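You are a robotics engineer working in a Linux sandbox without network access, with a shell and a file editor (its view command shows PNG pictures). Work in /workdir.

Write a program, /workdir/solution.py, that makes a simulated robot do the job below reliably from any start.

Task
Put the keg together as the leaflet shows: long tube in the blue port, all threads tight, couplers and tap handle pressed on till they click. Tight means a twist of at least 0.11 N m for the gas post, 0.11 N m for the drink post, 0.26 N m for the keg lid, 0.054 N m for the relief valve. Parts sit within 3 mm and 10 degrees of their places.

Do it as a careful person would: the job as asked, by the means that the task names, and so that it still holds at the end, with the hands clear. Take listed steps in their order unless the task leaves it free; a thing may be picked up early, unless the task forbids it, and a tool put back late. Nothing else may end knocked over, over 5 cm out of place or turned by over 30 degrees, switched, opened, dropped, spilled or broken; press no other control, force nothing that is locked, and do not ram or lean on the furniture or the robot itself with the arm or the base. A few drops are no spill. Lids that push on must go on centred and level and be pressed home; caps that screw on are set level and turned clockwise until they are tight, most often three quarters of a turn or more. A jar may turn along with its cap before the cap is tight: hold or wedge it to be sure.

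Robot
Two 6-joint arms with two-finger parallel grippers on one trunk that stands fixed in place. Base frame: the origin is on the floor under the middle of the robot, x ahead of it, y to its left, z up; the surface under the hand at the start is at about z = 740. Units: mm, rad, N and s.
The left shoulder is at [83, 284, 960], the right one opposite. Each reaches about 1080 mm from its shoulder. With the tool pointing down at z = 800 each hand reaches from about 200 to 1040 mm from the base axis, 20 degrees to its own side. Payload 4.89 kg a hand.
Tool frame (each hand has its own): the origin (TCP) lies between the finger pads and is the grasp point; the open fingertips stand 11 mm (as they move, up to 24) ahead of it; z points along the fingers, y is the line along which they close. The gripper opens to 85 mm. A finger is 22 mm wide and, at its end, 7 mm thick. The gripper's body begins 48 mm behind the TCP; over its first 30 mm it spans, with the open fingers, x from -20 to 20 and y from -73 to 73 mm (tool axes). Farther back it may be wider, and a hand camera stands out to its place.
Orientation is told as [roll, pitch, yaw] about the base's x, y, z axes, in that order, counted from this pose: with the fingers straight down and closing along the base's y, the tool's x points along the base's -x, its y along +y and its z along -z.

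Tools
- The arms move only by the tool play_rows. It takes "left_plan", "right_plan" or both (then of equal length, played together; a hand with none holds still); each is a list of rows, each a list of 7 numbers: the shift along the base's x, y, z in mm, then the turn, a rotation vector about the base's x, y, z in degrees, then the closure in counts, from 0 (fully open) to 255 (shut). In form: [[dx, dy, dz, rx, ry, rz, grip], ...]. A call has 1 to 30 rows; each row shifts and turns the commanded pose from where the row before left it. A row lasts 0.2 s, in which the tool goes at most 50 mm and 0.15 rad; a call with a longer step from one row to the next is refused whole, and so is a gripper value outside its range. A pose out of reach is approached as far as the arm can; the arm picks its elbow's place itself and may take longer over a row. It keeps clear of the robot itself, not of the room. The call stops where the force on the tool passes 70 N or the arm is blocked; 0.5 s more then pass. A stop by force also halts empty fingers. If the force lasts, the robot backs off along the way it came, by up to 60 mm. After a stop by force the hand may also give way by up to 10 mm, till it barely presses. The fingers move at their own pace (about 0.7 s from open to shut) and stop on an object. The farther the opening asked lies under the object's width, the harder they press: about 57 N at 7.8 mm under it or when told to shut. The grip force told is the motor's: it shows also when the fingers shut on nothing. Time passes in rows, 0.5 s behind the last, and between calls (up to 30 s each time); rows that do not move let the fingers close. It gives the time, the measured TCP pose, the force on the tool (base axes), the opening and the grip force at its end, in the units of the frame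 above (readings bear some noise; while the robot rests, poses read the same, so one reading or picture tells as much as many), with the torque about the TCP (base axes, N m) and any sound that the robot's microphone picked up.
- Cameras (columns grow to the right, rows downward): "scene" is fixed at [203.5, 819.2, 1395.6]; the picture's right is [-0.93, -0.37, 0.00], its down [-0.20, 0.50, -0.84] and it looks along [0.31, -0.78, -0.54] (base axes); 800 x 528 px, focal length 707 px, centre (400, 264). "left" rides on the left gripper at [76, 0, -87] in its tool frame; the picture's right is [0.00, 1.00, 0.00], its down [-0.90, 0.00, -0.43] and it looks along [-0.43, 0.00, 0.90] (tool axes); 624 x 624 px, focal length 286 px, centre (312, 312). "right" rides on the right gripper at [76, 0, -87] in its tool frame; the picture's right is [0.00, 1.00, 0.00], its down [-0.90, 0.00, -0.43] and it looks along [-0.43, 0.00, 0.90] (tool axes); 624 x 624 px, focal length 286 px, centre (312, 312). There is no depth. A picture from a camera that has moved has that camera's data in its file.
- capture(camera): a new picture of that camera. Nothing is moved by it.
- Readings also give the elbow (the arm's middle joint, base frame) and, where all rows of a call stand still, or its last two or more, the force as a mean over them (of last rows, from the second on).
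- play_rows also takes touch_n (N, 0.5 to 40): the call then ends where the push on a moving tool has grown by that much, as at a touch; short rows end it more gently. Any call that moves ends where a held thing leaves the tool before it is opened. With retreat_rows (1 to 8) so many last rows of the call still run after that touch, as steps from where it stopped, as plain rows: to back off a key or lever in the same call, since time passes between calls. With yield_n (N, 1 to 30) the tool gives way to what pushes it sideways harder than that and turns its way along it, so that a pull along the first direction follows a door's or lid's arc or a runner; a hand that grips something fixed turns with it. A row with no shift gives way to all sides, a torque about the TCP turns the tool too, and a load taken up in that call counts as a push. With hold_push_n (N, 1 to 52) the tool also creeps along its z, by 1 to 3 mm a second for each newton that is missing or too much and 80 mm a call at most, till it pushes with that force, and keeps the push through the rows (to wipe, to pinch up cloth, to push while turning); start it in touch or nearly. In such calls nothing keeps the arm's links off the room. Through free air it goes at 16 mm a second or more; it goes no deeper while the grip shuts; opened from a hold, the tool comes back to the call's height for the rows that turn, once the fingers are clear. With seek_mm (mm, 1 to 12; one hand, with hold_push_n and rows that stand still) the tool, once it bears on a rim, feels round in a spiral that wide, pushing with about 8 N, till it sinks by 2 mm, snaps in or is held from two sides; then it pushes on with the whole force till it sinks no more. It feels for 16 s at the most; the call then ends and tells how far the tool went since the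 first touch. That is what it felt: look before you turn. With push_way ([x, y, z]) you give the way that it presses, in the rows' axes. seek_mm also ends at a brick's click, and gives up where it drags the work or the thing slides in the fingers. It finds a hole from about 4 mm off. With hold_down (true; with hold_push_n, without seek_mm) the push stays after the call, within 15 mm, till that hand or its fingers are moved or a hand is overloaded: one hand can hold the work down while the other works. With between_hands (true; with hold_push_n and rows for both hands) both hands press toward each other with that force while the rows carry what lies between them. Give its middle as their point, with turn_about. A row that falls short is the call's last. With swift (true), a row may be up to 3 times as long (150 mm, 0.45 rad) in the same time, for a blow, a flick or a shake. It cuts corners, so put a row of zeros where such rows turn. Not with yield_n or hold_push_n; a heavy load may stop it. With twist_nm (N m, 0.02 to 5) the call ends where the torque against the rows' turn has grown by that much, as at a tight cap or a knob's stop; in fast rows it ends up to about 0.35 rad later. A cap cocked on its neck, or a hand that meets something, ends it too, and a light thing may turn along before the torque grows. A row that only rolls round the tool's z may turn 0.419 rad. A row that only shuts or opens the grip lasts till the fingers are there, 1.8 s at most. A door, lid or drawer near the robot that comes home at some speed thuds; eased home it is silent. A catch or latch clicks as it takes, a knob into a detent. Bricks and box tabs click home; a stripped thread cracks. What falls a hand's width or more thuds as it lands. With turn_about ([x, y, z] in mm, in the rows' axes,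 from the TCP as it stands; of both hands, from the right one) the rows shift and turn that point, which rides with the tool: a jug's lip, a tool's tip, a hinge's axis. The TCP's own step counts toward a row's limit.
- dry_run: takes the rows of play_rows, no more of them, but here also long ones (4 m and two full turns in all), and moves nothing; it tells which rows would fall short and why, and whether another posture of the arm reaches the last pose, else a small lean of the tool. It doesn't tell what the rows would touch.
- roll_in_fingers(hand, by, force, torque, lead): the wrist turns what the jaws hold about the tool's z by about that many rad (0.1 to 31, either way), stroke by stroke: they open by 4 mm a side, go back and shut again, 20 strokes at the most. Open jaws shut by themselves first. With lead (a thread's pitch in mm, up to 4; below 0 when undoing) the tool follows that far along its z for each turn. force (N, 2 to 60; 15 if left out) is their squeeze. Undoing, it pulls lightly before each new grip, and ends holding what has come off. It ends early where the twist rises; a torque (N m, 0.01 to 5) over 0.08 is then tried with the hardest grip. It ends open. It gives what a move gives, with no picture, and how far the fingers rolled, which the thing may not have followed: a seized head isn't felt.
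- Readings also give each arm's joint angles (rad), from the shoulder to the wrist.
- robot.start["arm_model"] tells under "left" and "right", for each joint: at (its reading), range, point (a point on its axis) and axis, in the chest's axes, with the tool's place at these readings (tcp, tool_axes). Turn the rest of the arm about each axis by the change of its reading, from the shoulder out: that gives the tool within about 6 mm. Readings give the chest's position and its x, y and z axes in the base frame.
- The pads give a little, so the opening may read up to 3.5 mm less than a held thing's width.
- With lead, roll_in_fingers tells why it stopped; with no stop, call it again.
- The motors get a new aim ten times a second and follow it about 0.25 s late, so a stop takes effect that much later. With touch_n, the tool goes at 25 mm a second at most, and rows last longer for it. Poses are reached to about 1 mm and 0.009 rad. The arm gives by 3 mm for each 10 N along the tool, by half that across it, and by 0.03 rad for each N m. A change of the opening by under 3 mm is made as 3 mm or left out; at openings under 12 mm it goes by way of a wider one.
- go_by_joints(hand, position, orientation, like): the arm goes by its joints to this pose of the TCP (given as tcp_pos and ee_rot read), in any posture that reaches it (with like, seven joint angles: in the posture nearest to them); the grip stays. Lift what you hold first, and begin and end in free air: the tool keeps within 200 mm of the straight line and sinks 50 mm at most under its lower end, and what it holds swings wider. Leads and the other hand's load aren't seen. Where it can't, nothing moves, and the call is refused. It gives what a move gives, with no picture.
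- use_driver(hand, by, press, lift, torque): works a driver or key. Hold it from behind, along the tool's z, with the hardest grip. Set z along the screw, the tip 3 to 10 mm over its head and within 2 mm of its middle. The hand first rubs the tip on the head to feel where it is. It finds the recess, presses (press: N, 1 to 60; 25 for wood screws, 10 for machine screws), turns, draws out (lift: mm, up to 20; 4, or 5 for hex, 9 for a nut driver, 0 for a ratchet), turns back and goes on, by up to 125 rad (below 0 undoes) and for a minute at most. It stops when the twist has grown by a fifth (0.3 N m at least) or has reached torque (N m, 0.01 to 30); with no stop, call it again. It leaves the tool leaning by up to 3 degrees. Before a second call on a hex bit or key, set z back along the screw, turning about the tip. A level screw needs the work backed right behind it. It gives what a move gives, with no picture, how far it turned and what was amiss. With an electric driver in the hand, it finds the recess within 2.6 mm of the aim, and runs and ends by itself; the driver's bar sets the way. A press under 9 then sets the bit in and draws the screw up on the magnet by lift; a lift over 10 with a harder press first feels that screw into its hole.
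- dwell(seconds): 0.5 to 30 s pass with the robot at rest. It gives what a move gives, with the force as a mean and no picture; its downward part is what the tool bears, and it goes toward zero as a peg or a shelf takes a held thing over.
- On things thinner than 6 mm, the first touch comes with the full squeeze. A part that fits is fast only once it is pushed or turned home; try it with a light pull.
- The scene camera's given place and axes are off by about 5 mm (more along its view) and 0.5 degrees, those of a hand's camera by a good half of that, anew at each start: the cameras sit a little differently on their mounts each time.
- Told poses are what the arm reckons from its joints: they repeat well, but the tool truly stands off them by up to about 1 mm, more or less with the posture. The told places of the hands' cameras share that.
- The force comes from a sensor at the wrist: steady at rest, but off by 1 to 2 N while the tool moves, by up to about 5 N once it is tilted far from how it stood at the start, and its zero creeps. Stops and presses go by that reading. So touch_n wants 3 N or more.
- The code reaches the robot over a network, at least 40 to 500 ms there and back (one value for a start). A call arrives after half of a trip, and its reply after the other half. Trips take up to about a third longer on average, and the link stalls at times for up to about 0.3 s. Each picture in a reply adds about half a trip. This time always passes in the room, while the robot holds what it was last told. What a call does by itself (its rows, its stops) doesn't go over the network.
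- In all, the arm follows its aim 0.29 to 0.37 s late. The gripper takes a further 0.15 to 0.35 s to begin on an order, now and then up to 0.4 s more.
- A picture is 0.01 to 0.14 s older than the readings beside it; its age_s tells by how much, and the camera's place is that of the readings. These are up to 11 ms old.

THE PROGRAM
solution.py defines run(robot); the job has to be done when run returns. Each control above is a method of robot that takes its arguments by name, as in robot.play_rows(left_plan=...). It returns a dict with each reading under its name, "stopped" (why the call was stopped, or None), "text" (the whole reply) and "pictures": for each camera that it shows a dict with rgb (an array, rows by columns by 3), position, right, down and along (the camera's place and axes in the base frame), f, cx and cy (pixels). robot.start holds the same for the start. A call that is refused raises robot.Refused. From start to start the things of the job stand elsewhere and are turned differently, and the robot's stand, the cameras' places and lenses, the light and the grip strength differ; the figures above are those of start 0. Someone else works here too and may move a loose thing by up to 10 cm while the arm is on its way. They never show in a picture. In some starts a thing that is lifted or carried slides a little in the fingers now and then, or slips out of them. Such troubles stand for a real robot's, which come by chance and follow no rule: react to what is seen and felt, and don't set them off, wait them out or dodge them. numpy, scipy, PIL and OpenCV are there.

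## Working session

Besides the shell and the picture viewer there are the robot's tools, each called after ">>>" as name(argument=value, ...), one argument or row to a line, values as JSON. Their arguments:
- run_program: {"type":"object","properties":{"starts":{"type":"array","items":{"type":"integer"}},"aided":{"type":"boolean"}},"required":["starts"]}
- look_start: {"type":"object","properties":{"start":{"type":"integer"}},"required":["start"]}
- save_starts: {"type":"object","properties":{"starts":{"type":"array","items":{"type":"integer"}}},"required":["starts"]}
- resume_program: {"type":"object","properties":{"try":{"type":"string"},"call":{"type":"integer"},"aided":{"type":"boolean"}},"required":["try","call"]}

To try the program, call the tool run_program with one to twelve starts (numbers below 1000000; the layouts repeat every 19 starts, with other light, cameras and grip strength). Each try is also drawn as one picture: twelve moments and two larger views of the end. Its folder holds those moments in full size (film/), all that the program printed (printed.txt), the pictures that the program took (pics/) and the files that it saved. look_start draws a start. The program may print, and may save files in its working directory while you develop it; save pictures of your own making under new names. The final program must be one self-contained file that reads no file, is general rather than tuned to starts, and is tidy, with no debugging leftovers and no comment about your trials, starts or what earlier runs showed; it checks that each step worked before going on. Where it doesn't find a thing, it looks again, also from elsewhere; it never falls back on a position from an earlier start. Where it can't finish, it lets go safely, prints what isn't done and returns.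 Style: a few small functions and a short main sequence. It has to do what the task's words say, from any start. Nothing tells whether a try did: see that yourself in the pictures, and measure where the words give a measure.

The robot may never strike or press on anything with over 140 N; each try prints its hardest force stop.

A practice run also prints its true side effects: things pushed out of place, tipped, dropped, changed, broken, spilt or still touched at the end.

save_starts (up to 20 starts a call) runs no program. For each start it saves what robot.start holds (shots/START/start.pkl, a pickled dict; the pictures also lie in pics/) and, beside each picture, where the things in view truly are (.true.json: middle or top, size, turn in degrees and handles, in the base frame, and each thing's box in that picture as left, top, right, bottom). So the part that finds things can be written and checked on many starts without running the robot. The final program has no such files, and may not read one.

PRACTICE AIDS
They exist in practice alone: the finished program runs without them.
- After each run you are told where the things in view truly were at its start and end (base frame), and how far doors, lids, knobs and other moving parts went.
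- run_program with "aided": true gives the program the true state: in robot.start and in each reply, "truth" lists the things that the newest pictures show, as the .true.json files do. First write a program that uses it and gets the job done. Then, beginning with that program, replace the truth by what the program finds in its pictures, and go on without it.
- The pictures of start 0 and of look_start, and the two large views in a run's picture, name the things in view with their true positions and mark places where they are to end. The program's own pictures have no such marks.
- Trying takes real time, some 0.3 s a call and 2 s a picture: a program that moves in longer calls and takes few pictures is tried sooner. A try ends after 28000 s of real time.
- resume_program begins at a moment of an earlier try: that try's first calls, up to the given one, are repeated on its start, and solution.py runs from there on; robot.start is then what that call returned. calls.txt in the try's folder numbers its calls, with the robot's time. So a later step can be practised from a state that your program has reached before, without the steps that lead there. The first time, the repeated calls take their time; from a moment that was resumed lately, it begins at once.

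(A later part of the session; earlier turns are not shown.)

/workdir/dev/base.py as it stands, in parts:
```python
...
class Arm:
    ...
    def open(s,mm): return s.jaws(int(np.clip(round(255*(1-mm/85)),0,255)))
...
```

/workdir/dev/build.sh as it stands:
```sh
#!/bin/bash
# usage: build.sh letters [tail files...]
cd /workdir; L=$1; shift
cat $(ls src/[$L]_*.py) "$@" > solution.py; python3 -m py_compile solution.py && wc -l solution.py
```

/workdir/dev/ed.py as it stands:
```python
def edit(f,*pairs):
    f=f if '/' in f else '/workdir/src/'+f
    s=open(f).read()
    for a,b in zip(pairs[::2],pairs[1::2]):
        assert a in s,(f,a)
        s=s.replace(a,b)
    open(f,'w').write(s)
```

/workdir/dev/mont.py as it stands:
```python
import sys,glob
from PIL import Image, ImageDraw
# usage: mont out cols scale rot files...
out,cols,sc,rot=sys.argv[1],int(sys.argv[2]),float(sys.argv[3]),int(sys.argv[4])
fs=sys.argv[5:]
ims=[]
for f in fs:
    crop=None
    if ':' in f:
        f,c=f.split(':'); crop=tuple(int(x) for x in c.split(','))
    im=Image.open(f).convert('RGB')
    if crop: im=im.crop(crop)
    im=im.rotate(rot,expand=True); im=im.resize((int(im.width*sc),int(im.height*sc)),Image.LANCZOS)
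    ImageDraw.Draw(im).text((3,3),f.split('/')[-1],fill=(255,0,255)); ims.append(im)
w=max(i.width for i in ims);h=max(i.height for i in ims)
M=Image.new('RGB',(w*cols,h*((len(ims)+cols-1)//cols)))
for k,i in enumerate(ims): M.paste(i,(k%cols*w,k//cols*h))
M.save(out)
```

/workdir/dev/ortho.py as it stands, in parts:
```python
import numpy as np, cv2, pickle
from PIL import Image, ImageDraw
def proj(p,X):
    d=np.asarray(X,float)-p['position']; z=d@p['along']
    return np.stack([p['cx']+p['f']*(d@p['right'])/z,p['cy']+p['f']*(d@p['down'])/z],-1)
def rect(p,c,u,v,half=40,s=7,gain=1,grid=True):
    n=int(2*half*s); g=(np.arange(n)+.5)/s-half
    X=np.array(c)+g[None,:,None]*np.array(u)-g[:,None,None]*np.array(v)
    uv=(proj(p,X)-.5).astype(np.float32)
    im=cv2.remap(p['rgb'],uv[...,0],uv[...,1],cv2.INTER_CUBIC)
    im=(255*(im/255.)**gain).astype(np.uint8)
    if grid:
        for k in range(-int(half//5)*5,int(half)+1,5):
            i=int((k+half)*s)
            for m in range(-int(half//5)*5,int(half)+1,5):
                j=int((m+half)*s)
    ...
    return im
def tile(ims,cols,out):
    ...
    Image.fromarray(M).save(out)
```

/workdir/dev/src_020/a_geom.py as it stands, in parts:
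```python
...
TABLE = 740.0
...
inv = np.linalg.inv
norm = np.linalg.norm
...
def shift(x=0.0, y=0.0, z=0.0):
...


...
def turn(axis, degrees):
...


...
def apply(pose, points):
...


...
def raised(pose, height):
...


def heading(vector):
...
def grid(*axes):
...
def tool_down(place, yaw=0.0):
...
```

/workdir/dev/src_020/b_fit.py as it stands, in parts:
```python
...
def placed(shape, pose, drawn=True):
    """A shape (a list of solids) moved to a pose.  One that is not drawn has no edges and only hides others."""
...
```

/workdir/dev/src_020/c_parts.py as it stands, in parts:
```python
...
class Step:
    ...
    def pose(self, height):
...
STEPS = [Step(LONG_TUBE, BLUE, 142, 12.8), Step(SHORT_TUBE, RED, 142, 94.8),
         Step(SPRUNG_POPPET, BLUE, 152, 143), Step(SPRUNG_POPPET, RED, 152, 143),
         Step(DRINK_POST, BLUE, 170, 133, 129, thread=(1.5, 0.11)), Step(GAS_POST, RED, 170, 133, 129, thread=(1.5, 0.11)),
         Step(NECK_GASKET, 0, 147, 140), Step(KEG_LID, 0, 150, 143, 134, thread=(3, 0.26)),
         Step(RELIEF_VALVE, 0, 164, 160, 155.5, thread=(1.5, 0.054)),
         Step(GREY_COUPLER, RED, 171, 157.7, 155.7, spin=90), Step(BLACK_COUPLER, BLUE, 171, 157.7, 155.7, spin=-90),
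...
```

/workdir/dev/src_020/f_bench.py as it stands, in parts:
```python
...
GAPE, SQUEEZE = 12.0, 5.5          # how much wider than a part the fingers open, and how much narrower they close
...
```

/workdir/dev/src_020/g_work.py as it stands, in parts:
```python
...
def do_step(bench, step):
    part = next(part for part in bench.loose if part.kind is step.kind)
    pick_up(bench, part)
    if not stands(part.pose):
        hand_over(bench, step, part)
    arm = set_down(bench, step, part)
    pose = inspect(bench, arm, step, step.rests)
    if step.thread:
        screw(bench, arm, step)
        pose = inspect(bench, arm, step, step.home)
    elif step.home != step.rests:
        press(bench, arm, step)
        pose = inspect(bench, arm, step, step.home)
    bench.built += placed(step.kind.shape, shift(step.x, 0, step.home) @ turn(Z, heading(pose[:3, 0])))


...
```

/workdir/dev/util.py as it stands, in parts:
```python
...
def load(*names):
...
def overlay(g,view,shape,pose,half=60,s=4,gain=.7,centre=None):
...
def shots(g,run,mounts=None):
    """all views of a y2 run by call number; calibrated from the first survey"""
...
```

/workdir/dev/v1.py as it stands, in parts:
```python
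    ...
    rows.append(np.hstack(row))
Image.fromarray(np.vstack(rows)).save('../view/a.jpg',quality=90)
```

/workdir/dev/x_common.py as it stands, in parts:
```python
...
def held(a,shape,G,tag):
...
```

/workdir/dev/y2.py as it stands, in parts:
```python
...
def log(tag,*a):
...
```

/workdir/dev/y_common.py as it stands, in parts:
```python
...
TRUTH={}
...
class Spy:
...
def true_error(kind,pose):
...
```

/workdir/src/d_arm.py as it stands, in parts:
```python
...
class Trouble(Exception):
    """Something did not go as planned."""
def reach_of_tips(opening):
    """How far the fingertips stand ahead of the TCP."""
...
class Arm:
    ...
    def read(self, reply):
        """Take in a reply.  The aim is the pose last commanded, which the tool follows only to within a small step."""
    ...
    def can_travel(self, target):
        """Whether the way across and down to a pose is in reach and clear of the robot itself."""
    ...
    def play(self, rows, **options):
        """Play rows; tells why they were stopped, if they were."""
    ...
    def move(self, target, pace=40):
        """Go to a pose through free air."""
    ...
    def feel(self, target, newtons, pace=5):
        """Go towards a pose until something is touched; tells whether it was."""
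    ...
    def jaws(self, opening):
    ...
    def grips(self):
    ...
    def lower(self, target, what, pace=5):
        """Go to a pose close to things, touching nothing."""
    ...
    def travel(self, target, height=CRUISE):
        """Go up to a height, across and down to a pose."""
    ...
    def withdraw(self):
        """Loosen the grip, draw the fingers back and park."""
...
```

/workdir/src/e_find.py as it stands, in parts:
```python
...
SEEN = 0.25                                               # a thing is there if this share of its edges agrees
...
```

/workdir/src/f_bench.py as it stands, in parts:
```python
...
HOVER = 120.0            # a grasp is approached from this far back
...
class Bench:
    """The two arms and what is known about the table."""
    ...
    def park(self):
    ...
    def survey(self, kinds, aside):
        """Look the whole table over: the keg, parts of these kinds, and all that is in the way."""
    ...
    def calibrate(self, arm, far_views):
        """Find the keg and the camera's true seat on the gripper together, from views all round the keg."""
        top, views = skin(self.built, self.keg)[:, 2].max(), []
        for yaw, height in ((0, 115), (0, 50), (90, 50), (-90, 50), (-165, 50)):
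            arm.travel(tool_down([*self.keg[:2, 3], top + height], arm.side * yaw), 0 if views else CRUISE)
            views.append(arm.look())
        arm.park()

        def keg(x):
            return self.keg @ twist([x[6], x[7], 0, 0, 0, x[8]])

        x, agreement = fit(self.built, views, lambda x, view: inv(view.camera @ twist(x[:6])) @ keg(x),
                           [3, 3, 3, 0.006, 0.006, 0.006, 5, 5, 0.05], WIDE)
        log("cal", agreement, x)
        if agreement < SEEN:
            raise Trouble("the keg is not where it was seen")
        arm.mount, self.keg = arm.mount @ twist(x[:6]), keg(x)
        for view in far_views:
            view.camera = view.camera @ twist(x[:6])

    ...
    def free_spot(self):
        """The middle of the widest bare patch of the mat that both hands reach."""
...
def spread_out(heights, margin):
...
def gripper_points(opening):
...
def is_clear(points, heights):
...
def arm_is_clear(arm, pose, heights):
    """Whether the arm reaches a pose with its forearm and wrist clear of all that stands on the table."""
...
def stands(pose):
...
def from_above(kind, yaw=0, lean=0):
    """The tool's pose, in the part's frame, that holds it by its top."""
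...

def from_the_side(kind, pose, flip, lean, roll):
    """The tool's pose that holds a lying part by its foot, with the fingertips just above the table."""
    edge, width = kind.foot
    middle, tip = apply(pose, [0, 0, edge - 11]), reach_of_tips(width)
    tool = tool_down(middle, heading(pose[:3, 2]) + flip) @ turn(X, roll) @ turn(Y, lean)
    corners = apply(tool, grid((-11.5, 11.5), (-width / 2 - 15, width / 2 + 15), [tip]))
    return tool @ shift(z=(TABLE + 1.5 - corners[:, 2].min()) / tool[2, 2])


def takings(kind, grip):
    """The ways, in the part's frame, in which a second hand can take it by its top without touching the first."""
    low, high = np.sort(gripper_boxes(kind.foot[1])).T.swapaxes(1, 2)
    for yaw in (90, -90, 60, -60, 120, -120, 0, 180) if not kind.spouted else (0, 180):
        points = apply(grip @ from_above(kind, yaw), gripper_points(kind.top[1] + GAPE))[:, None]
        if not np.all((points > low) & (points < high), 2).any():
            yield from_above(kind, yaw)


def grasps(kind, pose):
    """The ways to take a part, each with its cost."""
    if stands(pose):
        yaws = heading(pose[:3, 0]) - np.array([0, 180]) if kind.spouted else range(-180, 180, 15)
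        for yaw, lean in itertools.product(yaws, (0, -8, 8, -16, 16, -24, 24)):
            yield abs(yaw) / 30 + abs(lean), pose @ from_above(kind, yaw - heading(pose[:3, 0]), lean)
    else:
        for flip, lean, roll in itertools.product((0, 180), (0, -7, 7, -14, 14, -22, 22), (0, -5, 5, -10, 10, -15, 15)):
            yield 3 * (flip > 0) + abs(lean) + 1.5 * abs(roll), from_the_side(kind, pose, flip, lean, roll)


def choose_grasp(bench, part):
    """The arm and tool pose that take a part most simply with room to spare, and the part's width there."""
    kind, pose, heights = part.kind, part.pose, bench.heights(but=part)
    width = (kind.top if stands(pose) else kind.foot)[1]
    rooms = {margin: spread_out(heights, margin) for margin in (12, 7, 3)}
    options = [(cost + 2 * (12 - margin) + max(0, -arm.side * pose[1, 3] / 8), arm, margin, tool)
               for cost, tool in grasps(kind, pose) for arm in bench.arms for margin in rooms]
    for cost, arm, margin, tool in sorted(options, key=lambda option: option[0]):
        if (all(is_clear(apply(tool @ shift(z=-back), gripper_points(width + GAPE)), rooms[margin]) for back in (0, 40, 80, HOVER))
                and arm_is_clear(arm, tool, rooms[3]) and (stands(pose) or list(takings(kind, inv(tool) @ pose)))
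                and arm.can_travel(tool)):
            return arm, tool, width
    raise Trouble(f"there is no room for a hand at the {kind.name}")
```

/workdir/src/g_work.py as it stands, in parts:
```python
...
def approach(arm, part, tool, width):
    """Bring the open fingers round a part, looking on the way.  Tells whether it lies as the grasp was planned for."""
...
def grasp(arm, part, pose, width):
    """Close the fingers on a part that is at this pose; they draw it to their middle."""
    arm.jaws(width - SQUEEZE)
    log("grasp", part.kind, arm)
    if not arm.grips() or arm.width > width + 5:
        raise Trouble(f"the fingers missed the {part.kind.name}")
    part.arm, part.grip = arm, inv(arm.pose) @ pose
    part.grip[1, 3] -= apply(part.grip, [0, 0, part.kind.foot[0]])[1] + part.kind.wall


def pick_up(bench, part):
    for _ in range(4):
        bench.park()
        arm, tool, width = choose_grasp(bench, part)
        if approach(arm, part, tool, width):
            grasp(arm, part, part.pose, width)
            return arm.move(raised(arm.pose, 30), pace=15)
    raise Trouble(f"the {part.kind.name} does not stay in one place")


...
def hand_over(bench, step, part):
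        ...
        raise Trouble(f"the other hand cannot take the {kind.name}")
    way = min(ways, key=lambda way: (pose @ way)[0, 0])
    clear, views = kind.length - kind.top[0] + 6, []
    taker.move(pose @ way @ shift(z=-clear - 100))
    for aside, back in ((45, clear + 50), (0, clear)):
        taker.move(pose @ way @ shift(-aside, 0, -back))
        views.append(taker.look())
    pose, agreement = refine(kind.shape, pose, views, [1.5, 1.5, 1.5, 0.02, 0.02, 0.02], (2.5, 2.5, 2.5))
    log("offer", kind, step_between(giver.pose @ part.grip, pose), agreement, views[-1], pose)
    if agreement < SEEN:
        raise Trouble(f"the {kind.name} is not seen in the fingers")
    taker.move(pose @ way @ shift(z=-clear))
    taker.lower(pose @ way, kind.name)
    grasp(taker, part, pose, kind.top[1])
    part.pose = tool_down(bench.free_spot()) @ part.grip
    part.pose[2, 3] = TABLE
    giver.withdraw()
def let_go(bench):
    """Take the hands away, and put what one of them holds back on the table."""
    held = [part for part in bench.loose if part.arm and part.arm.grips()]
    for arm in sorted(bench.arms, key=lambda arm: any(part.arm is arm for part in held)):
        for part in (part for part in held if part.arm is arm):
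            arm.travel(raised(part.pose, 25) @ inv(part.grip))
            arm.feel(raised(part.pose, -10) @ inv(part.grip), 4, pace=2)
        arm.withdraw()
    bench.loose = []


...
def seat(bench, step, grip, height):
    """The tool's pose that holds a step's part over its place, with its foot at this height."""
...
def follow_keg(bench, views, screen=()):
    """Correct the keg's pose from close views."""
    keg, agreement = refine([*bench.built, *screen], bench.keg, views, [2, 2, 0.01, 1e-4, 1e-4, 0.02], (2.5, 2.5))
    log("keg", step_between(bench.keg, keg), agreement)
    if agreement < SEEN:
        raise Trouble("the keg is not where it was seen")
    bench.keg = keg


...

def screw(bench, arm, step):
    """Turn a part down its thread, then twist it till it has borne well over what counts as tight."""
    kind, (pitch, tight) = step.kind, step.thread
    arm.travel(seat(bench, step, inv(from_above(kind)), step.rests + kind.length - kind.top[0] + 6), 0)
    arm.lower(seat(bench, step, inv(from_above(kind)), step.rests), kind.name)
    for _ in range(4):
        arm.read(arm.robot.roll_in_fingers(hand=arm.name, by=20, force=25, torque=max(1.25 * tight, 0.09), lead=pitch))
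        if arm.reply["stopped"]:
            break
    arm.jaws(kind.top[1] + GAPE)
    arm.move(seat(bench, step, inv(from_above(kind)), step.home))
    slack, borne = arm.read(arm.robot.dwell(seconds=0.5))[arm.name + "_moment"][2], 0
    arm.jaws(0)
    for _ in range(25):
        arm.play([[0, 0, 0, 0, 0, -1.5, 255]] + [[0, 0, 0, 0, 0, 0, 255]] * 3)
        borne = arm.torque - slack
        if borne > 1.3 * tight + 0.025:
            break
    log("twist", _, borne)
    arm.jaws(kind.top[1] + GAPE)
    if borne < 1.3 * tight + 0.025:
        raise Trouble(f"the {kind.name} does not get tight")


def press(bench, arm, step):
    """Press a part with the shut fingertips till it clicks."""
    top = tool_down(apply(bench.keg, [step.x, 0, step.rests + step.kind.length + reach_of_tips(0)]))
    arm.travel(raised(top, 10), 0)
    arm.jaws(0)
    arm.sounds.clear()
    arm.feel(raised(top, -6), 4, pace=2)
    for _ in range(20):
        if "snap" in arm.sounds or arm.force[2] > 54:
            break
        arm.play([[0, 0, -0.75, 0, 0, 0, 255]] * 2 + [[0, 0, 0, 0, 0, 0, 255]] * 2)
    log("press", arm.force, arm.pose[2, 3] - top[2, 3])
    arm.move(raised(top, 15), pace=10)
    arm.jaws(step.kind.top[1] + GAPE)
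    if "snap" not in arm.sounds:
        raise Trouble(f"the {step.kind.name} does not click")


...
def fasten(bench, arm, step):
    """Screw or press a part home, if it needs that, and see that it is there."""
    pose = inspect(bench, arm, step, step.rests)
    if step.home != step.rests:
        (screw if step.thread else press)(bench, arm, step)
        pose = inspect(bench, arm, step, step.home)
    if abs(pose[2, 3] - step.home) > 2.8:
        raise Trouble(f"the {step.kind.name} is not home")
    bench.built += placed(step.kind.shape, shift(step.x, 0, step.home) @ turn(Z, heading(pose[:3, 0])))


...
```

```bash
cd /workdir; sed -n 138,160p runs/021_start0/log.txt | cut -c1-230; grep -n -E "twist|rolled" runs/021_start{0,6,41}/log.txt | cut -d: -f3- | cut -c1-110; ls runs/021_start40/o0* | head -12; grep -E "^ *63[0-9]" runs/021_start6/calls.txt | cut -c1-200
```

```text
#514 t1155 twist 0 0.38
#522 t1165 keg [-3.77 -0.07  1.81] 0.30
#522 t1165 inspect lid [ 0.13  3.2  -0.15  0.08 -0.4  -0.  ] 0.54 T [0.6 3.4] z[134. 164.] tilt 0 yaw 112.0
#522 t1165 trouble the lid does not sit in its place
#604 t1302 cal 0.422 [-0.41  0.11  0.32  0.    0.    0.   -0.36  0.21 -0.01]
#625 t1339 cal 0.399 [-0.09 -0.52  0.19 -0.    0.    0.   -0.34 -0.43 -0.  ]
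#625 t1339 found gas coupler [(0.117, 3), (0.094, 14), (0.032, 296)]
#625 t1339 found tap coupler [(0.161, 9), (0.112, 26), (0.019, 596)]
#625 t1339 found tap handle [(0.209, 1), (0.056, 245), (0.047, 207)]
#625 t1339 found relief valve [(0.079, 5), (0.034, 575), (0.033, 559)]
#631 t1379 keg [-0.01 -0.06 -0.05] 0.48
#631 t1379 inspect lid [ 0.13  0.26 -9.8   0.31 -0.25 -0.  ] 0.52 T [0.6 0.2] z[134. 164.] tilt 0 yaw 112.0
   #635 roll_in_fingers fingers rolled: 2.827 strokes: 5 stopped: it turns too hard, or the strokes slip, at about 0.26 N m
#646 t1448 twist 4 0.53
#654 t1458 keg [ 2.3  -0.23 -2.22] 0.32
#654 t1458 inspect lid [ 0.15 -2.81 -0.85  0.71 -0.16 -0.  ] 0.53 T [ 0.3 -3. ] z[134. 164.] tilt 0 yaw 103.0
   #658 dry_run every row is in reach
#667 t1485 rival 0.333 0.399
#667 t1485 pre relief valve 0.40 [ 0.81  0.44 -0.03]
   #673 dry_run every row is in reach
#680 t1508 rival 0.444 0.42
#680 t1508 pre relief valve 0.44 [ 0.61  0.57 -0.04]
#682 t1512 rival 0.465 0.453
   #328 roll_in_fingers fingers rolled: 17.802 strokes: 7
   #329 roll_in_fingers fingers rolled: 0.663 strokes: 2 stopped: the twist at the wrist rose to the torque as
#343 t690 twist 9 0.26
   #421 roll_in_fingers fingers rolled: 17.628 strokes: 7
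   #422 roll_in_fingers fingers rolled: 0.663 strokes: 2 stopped: the twist at the wrist rose to the torque as
#431 t923 twist 4 0.17
   #508 roll_in_fingers fingers rolled: 17.802 strokes: 7
   #509 roll_in_fingers fingers rolled: 1.065 strokes: 3 stopped: the twist at the wrist rose to the torque as
#514 t1155 twist 0 0.38
   #635 roll_in_fingers fingers rolled: 2.827 strokes: 5 stopped: it turns too hard, or the strokes slip, at a
#646 t1448 twist 4 0.53
   #765 roll_in_fingers fingers rolled: 17.802 strokes: 7
   #766 roll_in_fingers fingers rolled: 0.646 strokes: 2 stopped: the twist at the wrist rose to the torque as
#771 t1740 twist 0 0.1
   #347 roll_in_fingers fingers rolled: 18.151 strokes: 7
   #348 roll_in_fingers fingers rolled: 0.332 strokes: 2 stopped: the twist at the wrist rose to the torque as
#353 t720 twist 0 0.17
   #430 roll_in_fingers fingers rolled: 17.977 strokes: 7
   #431 roll_in_fingers fingers rolled: 0.663 strokes: 2 stopped: the twist at the wrist rose to the torque as
#438 t955 twist 0 0.17
   #631 roll_in_fingers fingers rolled: 17.977 strokes: 7
   #632 roll_in_fingers fingers rolled: 4.294 strokes: 5 stopped: the twist at the wrist rose to the torque as
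#639 t1445 twist 0 0.47
   #769 roll_in_fingers fingers rolled: 0.0 strokes: 0 stopped: the grip shut on nothing
#779 t1718 twist 3 0.42
   #876 roll_in_fingers fingers rolled: 17.977 strokes: 7
   #877 roll_in_fingers fingers rolled: 0.506 strokes: 2 stopped: the twist at the wrist rose to the torque as
#882 t1981 twist 0 0.28
   #376 roll_in_fingers fingers rolled: 17.977 strokes: 7
   #377 roll_in_fingers fingers rolled: 0.524 strokes: 2 stopped: the twist at the wrist rose to the torque as
#386 t771 twist 3 0.17
   #466 roll_in_fingers fingers rolled: 17.802 strokes: 7
   #467 roll_in_fingers fingers rolled: 0.681 strokes: 2 stopped: the twist at the wrist rose to the torque as
#481 t1020 twist 7 0.17
   #563 roll_in_fingers fingers rolled: 17.802 strokes: 7
   #564 roll_in_fingers fingers rolled: 1.082 strokes: 3 stopped: the twist at the wrist rose to the torque as
#570 t1267 twist 1 0.49
runs/021_start40/o001_pre_long_tube.jpg
runs/021_start40/o002_pre_long_tube.jpg
runs/021_start40/o003_pre_long_tube.jpg
runs/021_start40/o004_pre_long_tube.jpg
runs/021_start40/o005_held_long_tube.jpg
runs/021_start40/o006_held_long_tube.jpg
runs/021_start40/o007_insp_long_tube.jpg
runs/021_start40/o008_insp_long_tube.jpg
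runs/021_start40/o009_pre_short_tube.jpg
runs/021_start40/o010_pre_short_tube.jpg
runs/021_start40/o011_pre_short_tube.jpg
runs/021_start40/o012_pre_short_tube.jpg
630 1313.4 s play_rows
631 1381.6 s roll_in_fingers
632 1431.6 s roll_in_fingers
633 1432.7 s play_rows
634 1437.5 s play_rows
635 1438.6 s play_rows
636 1439.8 s play_rows
637 1441.1 s dwell
638 1443.5 s play_rows
639 1445.2 s play_rows
```

```bash
cd /workdir; python3 dev/mont.py view/a.jpg 4 0.8 0 $(ls runs/021_start40/o0*short* | head -3) $(ls runs/021_start0/o0*insp_lid* | head -4 | tail -2) $(ls runs/021_start41/o0*insp_lid* | tail -1)
```

```text
(no output)
```

View /workdir/view/a.jpg

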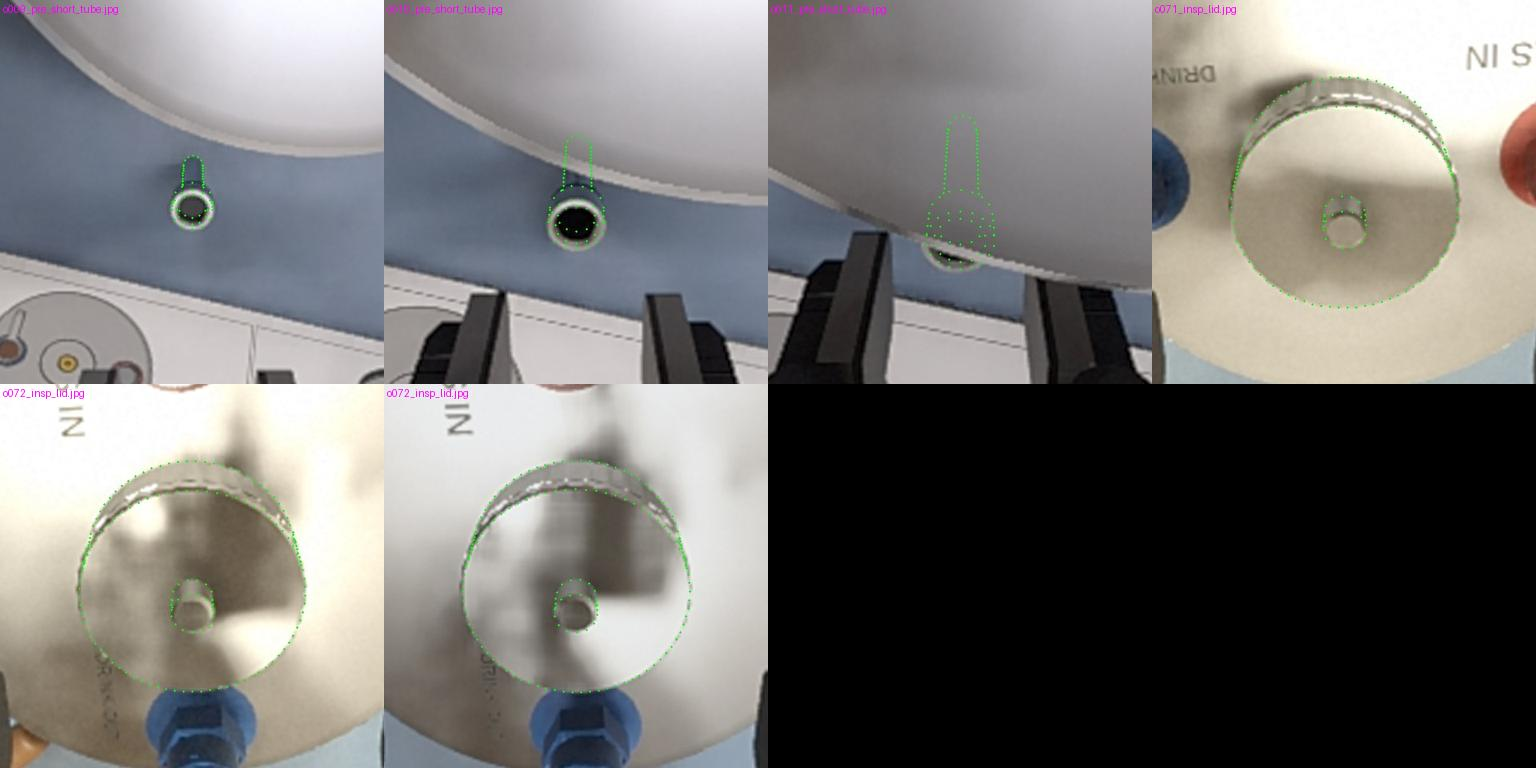

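```bash
cd /workdir/dev; cat > v4.py <<'E'
from util import *
from PIL import Image
g=load(); inv=np.linalg.inv; run='021_start0'
V,T,cal=shots(g,run); F=pickle.load(open(f'../runs/{run}/fits.pkl','rb')); S=g['STEPS']
built=list(g['KEG'])
for st in S[:7]:
    f=[f for f in F if f[1]=='keg' and f[6]==S.index(st)][-1]
    built+=g['placed'](st.kind.shape,g['shift'](st.x,0,st.home)@g['turn'](g['Z'],g['heading']((inv(f[5])@f[4])[:3,0])))
L=[f for f in F if f[1]=='keg' and f[6]==7]; K=L[0][5]; ims=[]
shape=built+g['placed'](S[7].kind.shape,S[7].pose(134),False)
for f in L[1:2]:
    vs=[V[n] for n in f[3]]
    for yaw in (0,-2,-4,-6,-9,-12,3):
        k,a=g['refine'](shape,K@g['turn'](g['Z'],yaw),vs,[2,2,.01,1e-4,1e-4,.02]); print(yaw,g['step_between'](K,k)[[0,1,5]]*[1,1,57.3],'%.2f'%a)
    ims+=[overlay(g,v,shape,inv(v.camera)@K,half=200,s=2,gain=1) for v in vs]
Image.fromarray(np.hstack(ims)).save('../view/a.jpg',quality=85)
E
python3 v4.py
```

```text
0 [-0.62  0.07  0.76] 0.27
-2 [-0.59  0.03 -1.84] 0.25
-4 [-0.75  0.   -4.19] 0.24
-6 [-0.69  0.03 -5.53] 0.22
-9 [-0.68  0.04 -9.68] 0.22
-12 [ -0.68   0.01 -11.78] 0.21
3 [-0.65 -0.05  4.7 ] 0.49
```

View /workdir/view/a.jpg

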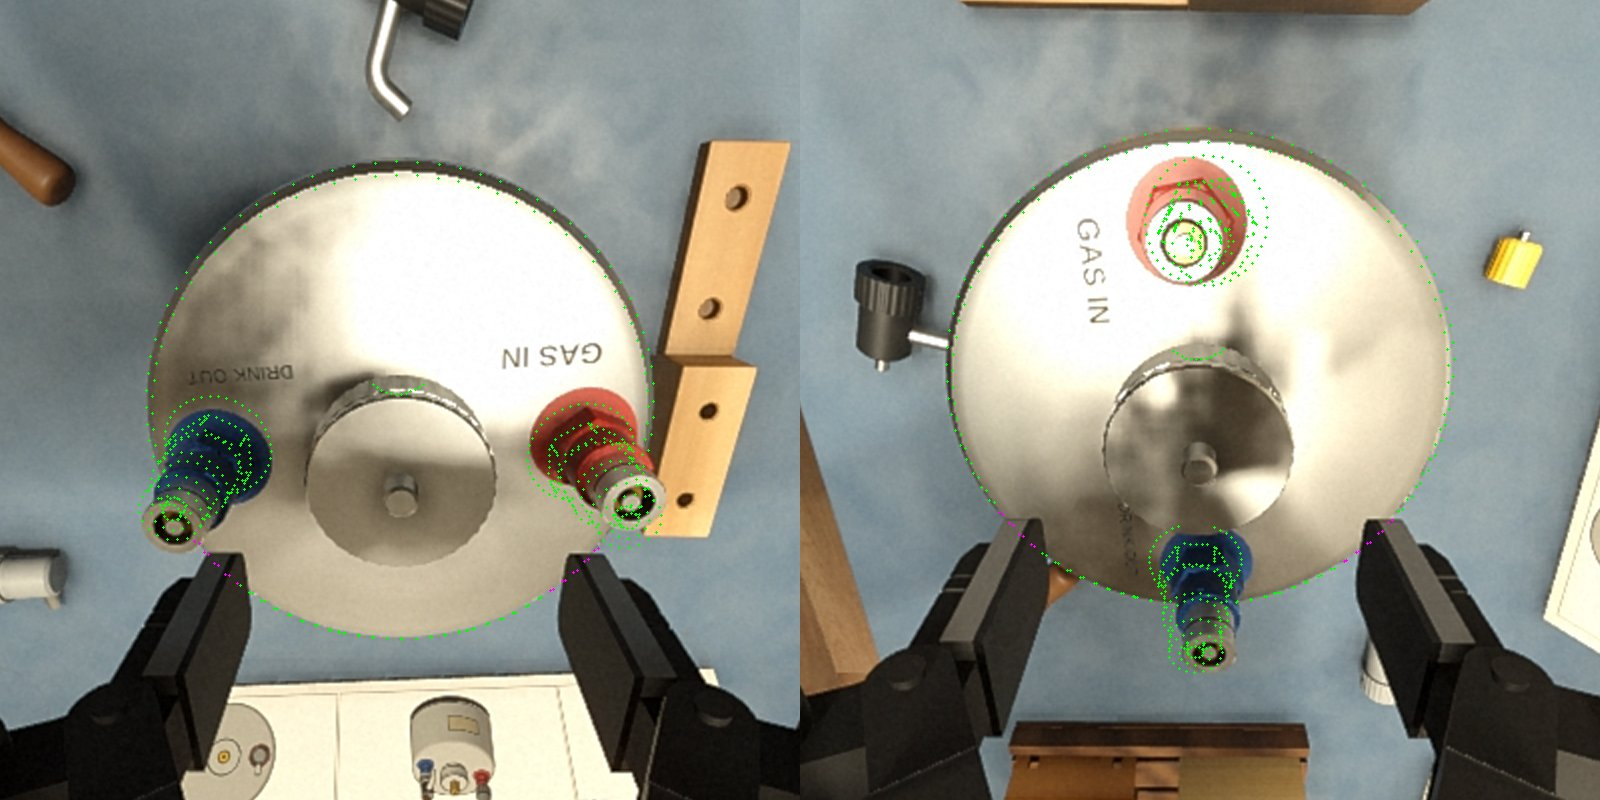

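```bash
cd /workdir; cat > dev/y5.py <<'E'
def run(robot):
    robot=Spy(robot); arm=Arm(robot,'right'); arm.counts=49
    def st(tag):
        robot.capture(camera='scene'); print(tag,'keg',TRUTH['small keg'][0]['centre'],TRUTH['small keg'][0]['yaw'],'lid',TRUTH['keg lid'][0]['foot_top_z'],TRUTH['keg lid'][0]['yaw'])
    st('start'); p0=arm.pose.copy()
    for _ in range(4):
        r=arm.read(robot.roll_in_fingers(hand='right',by=20,force=25,torque=0.08,lead=3)); print([l for l in r['text'].split('\n') if 'rolled' in l or 'stopped' in l]); st('roll')
        if r['stopped']: break
    arm.jaws(69); arm.move(raised(p0,-9)); slack=arm.read(robot.dwell(seconds=.5))['right_moment'][2]; f0=arm.force.copy()
    arm.jaws(0); print('shut',arm.force-f0,arm.torque-slack)
    arm.play([[0,0,-1.5,0,0,0,255]]*2+[[0,0,0,0,0,0,255]]*3); print('down',arm.force-f0,arm.torque-slack)
    out=[]
    for i in range(30):
        arm.play([[0,0,0,0,0,-1.5,255]]+[[0,0,0,0,0,0,255]]*3); out.append((round(arm.torque-slack,2),round(arm.force[2]-f0[2])))
        if arm.torque-slack>.5: break
    print(out); arm.jaws(69); st('end')
E
dev/build.sh a-f dev/y_common.py dev/y5.py; sed -n 628,634p runs/021_start6/calls.txt; grep -n "grasp lid" runs/021_start6/log.txt
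```

```text
910 solution.py
628 1310.2 s play_rows
629 1311.3 s play_rows
630 1313.4 s play_rows
631 1381.6 s roll_in_fingers
632 1431.6 s roll_in_fingers
633 1432.7 s play_rows
634 1437.5 s play_rows
141:#612 t1278 grasp lid right w 56.3 gf 41.8 lean 0
```

>>> resume_program(
  try="021_start6",
  call=630,
  aided=true,
)

```text
start 6: the program crashed; ended at 1314 s after 1 calls; force stops 0; side effects: none; picture: runs/022_start6/film.png
truly, at the start (base frame, mm): small keg middle [536.0, -117.0, 813.0], turned -83.0 degrees; short gas tube middle [376.0, -19.0, 769.0], turned -131.0 degrees; sprung poppet middle [560.0, 100.0, 753.0], turned -5.0 degrees; long dip tube middle [618.0, 34.0, 813.0], turned -97.0 degrees; sprung poppet middle [409.0, -154.0, 753.0], turned 9.0 degrees; neck gasket middle [631.0, -263.0, 745.0], turned 100.0 degrees; gas post middle [519.0, 152.0, 751.0], turned 162.0 degrees; gas coupler middle [363.0, -292.0, 753.0], turned -126.0 degrees; drink post middle [399.0, 110.0, 751.0], turned 120.0 degrees; tap coupler middle [585.0, -357.0, 750.0], turned -22.0 degrees; keg lid middle [467.0, -263.0, 755.0], turned -84.0 degrees; relief valve middle [678.0, 60.0, 750.0], turned -173.0 degrees; tap handle middle [729.0, -54.0, 750.0], turned 167.0 degrees; end panel middle [600.0, -436.0, 844.0], turned -90.0 degrees; end panel middle [600.0, -472.0, 844.0], turned -90.0 degrees; short divider middle [478.0, -436.0, 771.0], turned -90.0 degrees
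truly, at the end (base frame, mm): small keg middle [536.0, -118.0, 813.0], turned -83.0 degrees; short gas tube middle [528.0, -56.0, 863.0], turned -132.0 degrees; sprung poppet middle [528.0, -56.0, 897.0], turned -7.0 degrees; long dip tube middle [543.0, -179.0, 822.0], turned -98.0 degrees; sprung poppet middle [543.0, -180.0, 897.0], turned 9.0 degrees; gas post middle [529.0, -56.0, 890.0], turned 109.0 degrees; gas coupler middle [363.0, -292.0, 753.0], turned -126.0 degrees; drink post middle [543.0, -179.0, 890.0], turned 85.0 degrees; tap coupler middle [585.0, -357.0, 750.0], turned -22.0 degrees; keg lid middle [536.0, -118.0, 898.0], turned -83.0 degrees; relief valve middle [678.0, 60.0, 750.0], turned -173.0 degrees; tap handle middle [729.0, -54.0, 750.0], turned 167.0 degrees; tube rack middle [546.0, 42.0, 757.0], turned -97.0 degrees; small flask middle [430.0, 495.0, 781.0], turned -90.0 degrees; flask funnel middle [430.0, 410.0, 768.0], turned -90.0 degrees; end panel middle [600.0, -436.0, 844.0], turned -90.0 degrees
Traceback (most recent call last):
  File "solution.py", line 899, in run
    st('start'); p0=arm.pose.copy()
    ~~^^^^^^^^^
  File "solution.py", line 898, in st
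    robot.capture(camera='scene'); print(tag,'keg',TRUTH['small keg'][0]['centre'],TRUTH['small keg'][0]['yaw'],'lid',TRUTH['keg lid'][0]['foot_top_z'],TRUTH['keg lid'][0]['yaw'])
    ~~~~~~~~~~~~~^^^^^^^^^^^^^^^^
  File "solution.py", line 875, in f
    if k=='capture': PICS.append((s.n,a['camera'],r['pictures'][a['camera']],s.w[a['camera']]))
                                                                             ~~~^^^^^^^^^^^^^
KeyError: 'scene'
```

```bash
cd /workdir; sed -i "s/s.w\[a\['camera'\]\]/s.w.get(a['camera'])/" dev/y_common.py; dev/build.sh a-f dev/y_common.py dev/y5.py
```

```text
910 solution.py
```

>>> resume_program(
  try="021_start6",
  call=630,
  aided=true,
)

```text
start 6: the program ran to its end; ended at 1441 s after 21 calls; force stops 0; side effects: none; picture: runs/023_start6/film.png
truly, at the start (base frame, mm): small keg middle [536.0, -117.0, 813.0], turned -83.0 degrees; short gas tube middle [376.0, -19.0, 769.0], turned -131.0 degrees; sprung poppet middle [560.0, 100.0, 753.0], turned -5.0 degrees; long dip tube middle [618.0, 34.0, 813.0], turned -97.0 degrees; sprung poppet middle [409.0, -154.0, 753.0], turned 9.0 degrees; neck gasket middle [631.0, -263.0, 745.0], turned 100.0 degrees; gas post middle [519.0, 152.0, 751.0], turned 162.0 degrees; gas coupler middle [363.0, -292.0, 753.0], turned -126.0 degrees; drink post middle [399.0, 110.0, 751.0], turned 120.0 degrees; tap coupler middle [585.0, -357.0, 750.0], turned -22.0 degrees; keg lid middle [467.0, -263.0, 755.0], turned -84.0 degrees; relief valve middle [678.0, 60.0, 750.0], turned -173.0 degrees; tap handle middle [729.0, -54.0, 750.0], turned 167.0 degrees; end panel middle [600.0, -436.0, 844.0], turned -90.0 degrees; end panel middle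 [600.0, -472.0, 844.0], turned -90.0 degrees; short divider middle [478.0, -436.0, 771.0], turned -90.0 degrees
truly, at the end (base frame, mm): small keg middle [536.0, -118.0, 813.0], turned -83.0 degrees; sprung poppet middle [528.0, -56.0, 897.0], turned -7.0 degrees; gas post middle [529.0, -56.0, 890.0], turned 108.0 degrees; gas coupler middle [363.0, -292.0, 753.0], turned -126.0 degrees; drink post middle [543.0, -179.0, 890.0], turned 84.0 degrees; tap coupler middle [585.0, -357.0, 750.0], turned -22.0 degrees; keg lid middle [536.0, -118.0, 889.0], turned -90.0 degrees; relief valve middle [678.0, 60.0, 750.0], turned -173.0 degrees; tap handle middle [729.0, -54.0, 750.0], turned 167.0 degrees; tube rack middle [546.0, 42.0, 757.0], turned -97.0 degrees; small flask middle [430.0, 495.0, 781.0], turned -90.0 degrees; flask funnel middle [430.0, 410.0, 768.0], turned -90.0 degrees; end panel middle [600.0, -436.0, 844.0], turned -90.0 degrees; short divider middle [478.0, -436.0, 771.0], turned -90.0 degrees; end panel middle [600.0, -472.0, 844.0], turned -90.0 degrees; keg leaflet middle [904.0, -197.0, 873.0], turned -89.0 degrees
start keg [536.0, -118.0, 813.0] -83.0 lid [883.0, 913.0] -83.0
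['fingers rolled: 14.835']
roll keg [536.0, -118.0, 813.0] -83.0 lid [876.0, 906.0] 147.0
['fingers rolled: 3.875', 'stopped: the twist at the wrist rose to the torque asked for']
roll keg [536.0, -118.0, 813.0] -83.0 lid [874.0, 904.0] -84.0
shut [-0.4  1.1  0.3] 0.13
down [-2.3 -1.8  8.5] -0.12
[(0.14, 6), (0.31, 6), (0.46, 7), (0.25, 7), (0.2, 7), (0.41, 7), (0.5, 8), (0.79, 7)]
end keg [536.0, -118.0, 813.0] -83.0 lid [874.0, 904.0] -90.0
```

```bash
cd /workdir/dev; python3 - <<'E'
from ed import edit
s=open('/workdir/src/f_bench.py').read()
a=s.index('def from_the_side'); b=s.index('def takings'); c=s.index('def grasps')
s=s[:a]+'''def from_the_side(pose, along, width, yaw, lean, roll):
    """The tool's pose that holds a lying part at a place on its axis, with the fingertips just above the table."""
    tool = tool_down(apply(pose, [0, 0, along]), heading(pose[:3, 2]) + yaw) @ turn(X, roll) @ turn(Y, lean)
    corners = apply(tool, grid((-11.5, 11.5), (-width / 2 - 15, width / 2 + 15), [reach_of_tips(width)]))
    return tool @ shift(z=(TABLE + 1.5 - corners[:, 2].min()) / tool[2, 2])


'''+s[b:c]+'''def grasps(kind, pose):
    """The ways to take a part: cost, tool pose and width.  A lying part is taken by its foot, or else by its ends."""
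    if stands(pose):
        yaws = heading(pose[:3, 0]) - np.array([0, 180]) if kind.spouted else range(-180, 180, 15)
        for yaw, lean in itertools.product(yaws, (0, -8, 8, -16, 16, -24, 24)):
            yield abs(yaw) / 30 + abs(lean), pose @ from_above(kind, yaw - heading(pose[:3, 0]), lean), kind.top[1]
        return
    for yaw, lean, roll in itertools.product((0, 180, 90, -90), (0, -7, 7, -14, 14, -22, 22), (0, -5, 5, -10, 10, -15, 15)):
        along, width = (kind.length / 2, kind.length) if yaw % 180 else (kind.foot[0] - 11, kind.foot[1])
        tool = from_the_side(pose, along, width, yaw, lean, roll)
        bite = pose[2, 3] - apply(tool, grid([0], (-width / 2, width / 2), [reach_of_tips(width)]))[:, 2].max()
        log_bite[0] = bite
        if width < 85 - GAPE and bite > (-3 if yaw % 180 else 2):
            yield 100 * (yaw % 180 > 0) + 3 * (yaw > 0) + abs(lean) + 1.5 * abs(roll), tool, width


log_bite = [0]


def choose_grasp(bench, part):
    """The arm, tool pose and width that take a part most simply, with room to spare and the part in sight."""
    kind, pose, heights = part.kind, part.pose, bench.heights(but=part)
    rooms = {margin: spread_out(heights, margin) for margin in (12, 7, 3)}
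    options = [(cost + 2 * (12 - margin) + max(0, -arm.side * pose[1, 3] / 8), arm, margin, tool, width)
               for cost, tool, width in grasps(kind, pose) for arm in bench.arms for margin in rooms]
    for cost, arm, margin, tool, width in sorted(options, key=lambda option: option[0]):
        hand = np.vstack([gripper_points(width + GAPE) - [0, 0, back] for back in (0, 40, 80, HOVER)])
        sight = np.linspace(apply(tool, [0, 0, 35]), apply(tool, [76, 0, -87]), 30)
        if (is_clear(apply(tool, hand), rooms[margin]) and is_clear(sight[sight[:, 2] > TABLE + 45], rooms[3])
                and arm_is_clear(arm, tool, rooms[3])
                and (stands(pose) or width == kind.length or list(takings(kind, inv(tool) @ pose)))
                and arm.can_travel(tool)):
            log("choice", kind.name, arm.name, cost, margin, width, np.degrees(np.arcsin(tool[2, :2])))
            return arm, tool, width
    raise Trouble(f"there is no room for a hand at the {kind.name}")
'''
s=s.replace("        log_bite[0] = bite\n","").replace("log_bite = [0]\n\n\n","")
open('/workdir/src/f_bench.py','w').write(s)
edit('g_work.py',"apply(part.grip, [0, 0, part.kind.foot[0]])[1]","apply(part.grip, [0, 0, part.kind.length / 2])[1]",
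'''def pick_up(bench, part):
    for _ in range(4):
        bench.park()
        arm, tool, width = choose_grasp(bench, part)
        if approach(arm, part, tool, width):
            grasp(arm, part, part.pose, width)
            return arm.move(raised(arm.pose, 30), pace=15)
''','''def put_down(part):
    """Set a held part on the table, at the pose noted for it."""
    arm, part.arm = part.arm, None
    arm.travel(raised(part.pose, 25) @ inv(part.grip))
    arm.feel(raised(part.pose, -10) @ inv(part.grip), 4, pace=2)
    arm.withdraw()


def pick_up(bench, part):
    """Lift a part.  One that can only be taken by its ends is first moved to where there is more room."""
    for _ in range(5):
        bench.park()
        arm, tool, width = choose_grasp(bench, part)
        if approach(arm, part, tool, width):
            grasp(arm, part, part.pose, width)
            arm.move(raised(arm.pose, 30), pace=15)
            if width != part.kind.length:
                return
            part.pose = shift(*(bench.free_spot() - apply(part.pose, [0, 0, width / 2]))[:2]) @ part.pose
            put_down(part)
''',
'''    held = [part for part in bench.loose if part.arm and part.arm.grips()]
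    for arm in sorted(bench.arms, key=lambda arm: any(part.arm is arm for part in held)):
        for part in (part for part in held if part.arm is arm):
            arm.travel(raised(part.pose, 25) @ inv(part.grip))
            arm.feel(raised(part.pose, -10) @ inv(part.grip), 4, pace=2)
        arm.withdraw()
    bench.loose = []
''','''    held = {part.arm: part for part in bench.loose if part.arm and part.arm.grips()}
    for arm in bench.arms:
        if arm not in held:
            arm.withdraw()
    for part in held.values():
        put_down(part)
''',
"views, [2, 2, 0.01, 1e-4, 1e-4, 0.02], (2.5, 2.5))","views, [2, 2, 0.01, 1e-4, 1e-4, 0.02],\n                            (2.5, 2.5, 0, 0, 0, 0.06))",
'''    if agreement < SEEN:
        raise Trouble("the keg is not where it was seen")
    bench.keg = keg''','''    if agreement < 1.3 * SEEN:
        raise Trouble("the keg is not where it was seen")
    bench.keg = keg''')
s=open('/workdir/src/g_work.py').read()
a=s.index('def screw'); b=s.index('def press')
s=s[:a]+'''def screw(bench, arm, step, height):
    """Turn a part from this height down to the end of its thread."""
    kind, tool = step.kind, seat(bench, step, inv(from_above(step.kind)), height)
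    arm.travel(raised(tool, kind.length - kind.top[0] + 6), 0)
    arm.lower(tool, kind.name)
    for _ in range(4):
        if arm.read(arm.robot.roll_in_fingers(hand=arm.name, by=20, force=25, torque=0.08, lead=step.thread[0]))["stopped"]:
            break
    arm.jaws(kind.top[1] + GAPE)


def tighten(bench, arm, step):
    """Twist a part till it has borne well over what counts as tight.  The hand presses down, so that the keg stays put."""
    kind, enough, rest = step.kind, 1.3 * step.thread[1] + 0.025, [[0, 0, 0, 0, 0, 0, 255]] * 3
    arm.lower(seat(bench, step, inv(from_above(kind)), step.home), kind.name)
    arm.read(arm.robot.dwell(seconds=0.5))
    slack, seen = arm.torque, []
    arm.jaws(0)
    arm.play([[0, 0, -1.5, 0, 0, 0, 255]] * 2 + rest)
    for _ in range(50):
        arm.play([[0, 0, 0, 0, 0, -1.2, 255]] + rest)
        borne = arm.torque - slack
        seen.append(borne)
        if borne > enough:
            break
    log("twist", kind.name, seen)
    arm.jaws(kind.top[1] + GAPE)
    if borne < enough:
        raise Trouble(f"the {kind.name} does not get tight")


'''+s[b:]
s=s.replace('''    if step.home != step.rests:
        (screw if step.thread else press)(bench, arm, step)
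        pose''','''    if step.thread:
        screw(bench, arm, step, np.clip(pose[2, 3], step.home, step.rests))
        tighten(bench, arm, step)
    elif step.home != step.rests:
        press(bench, arm, step)
    if step.home != step.rests:
        pose''')
open('/workdir/src/g_work.py','w').write(s)
E
cat > y4.py <<'E'
def _run(robot):
    bench=Bench(robot); bench.park(); bench.survey([s.kind for s in STEPS],0)
    pickle.dump((bench.keg,bench.mat,bench.ground,[(p.kind.name,p.pose) for p in bench.loose],[a.mount for a in bench.arms]),open('bench.pkl','wb'))
    for step in STEPS:
        part=next(p for p in bench.loose if p.kind is step.kind); e=norm(true_error(part.kind,part.pose))
        if e>8: print('far',part.kind.name,round(e))
        try:
            arm,tool,width=choose_grasp(bench,part)
            if width==part.kind.length: print('ends',part.kind.name)
        except Trouble as t: print(t)
        bench.loose.remove(part); bench.built+=placed(step.kind.shape,step.pose(step.home))
E
cd ..; dev/build.sh a-g dev/y_common.py dev/y2.py dev/y4.py
```

```text
1247 solution.py
```

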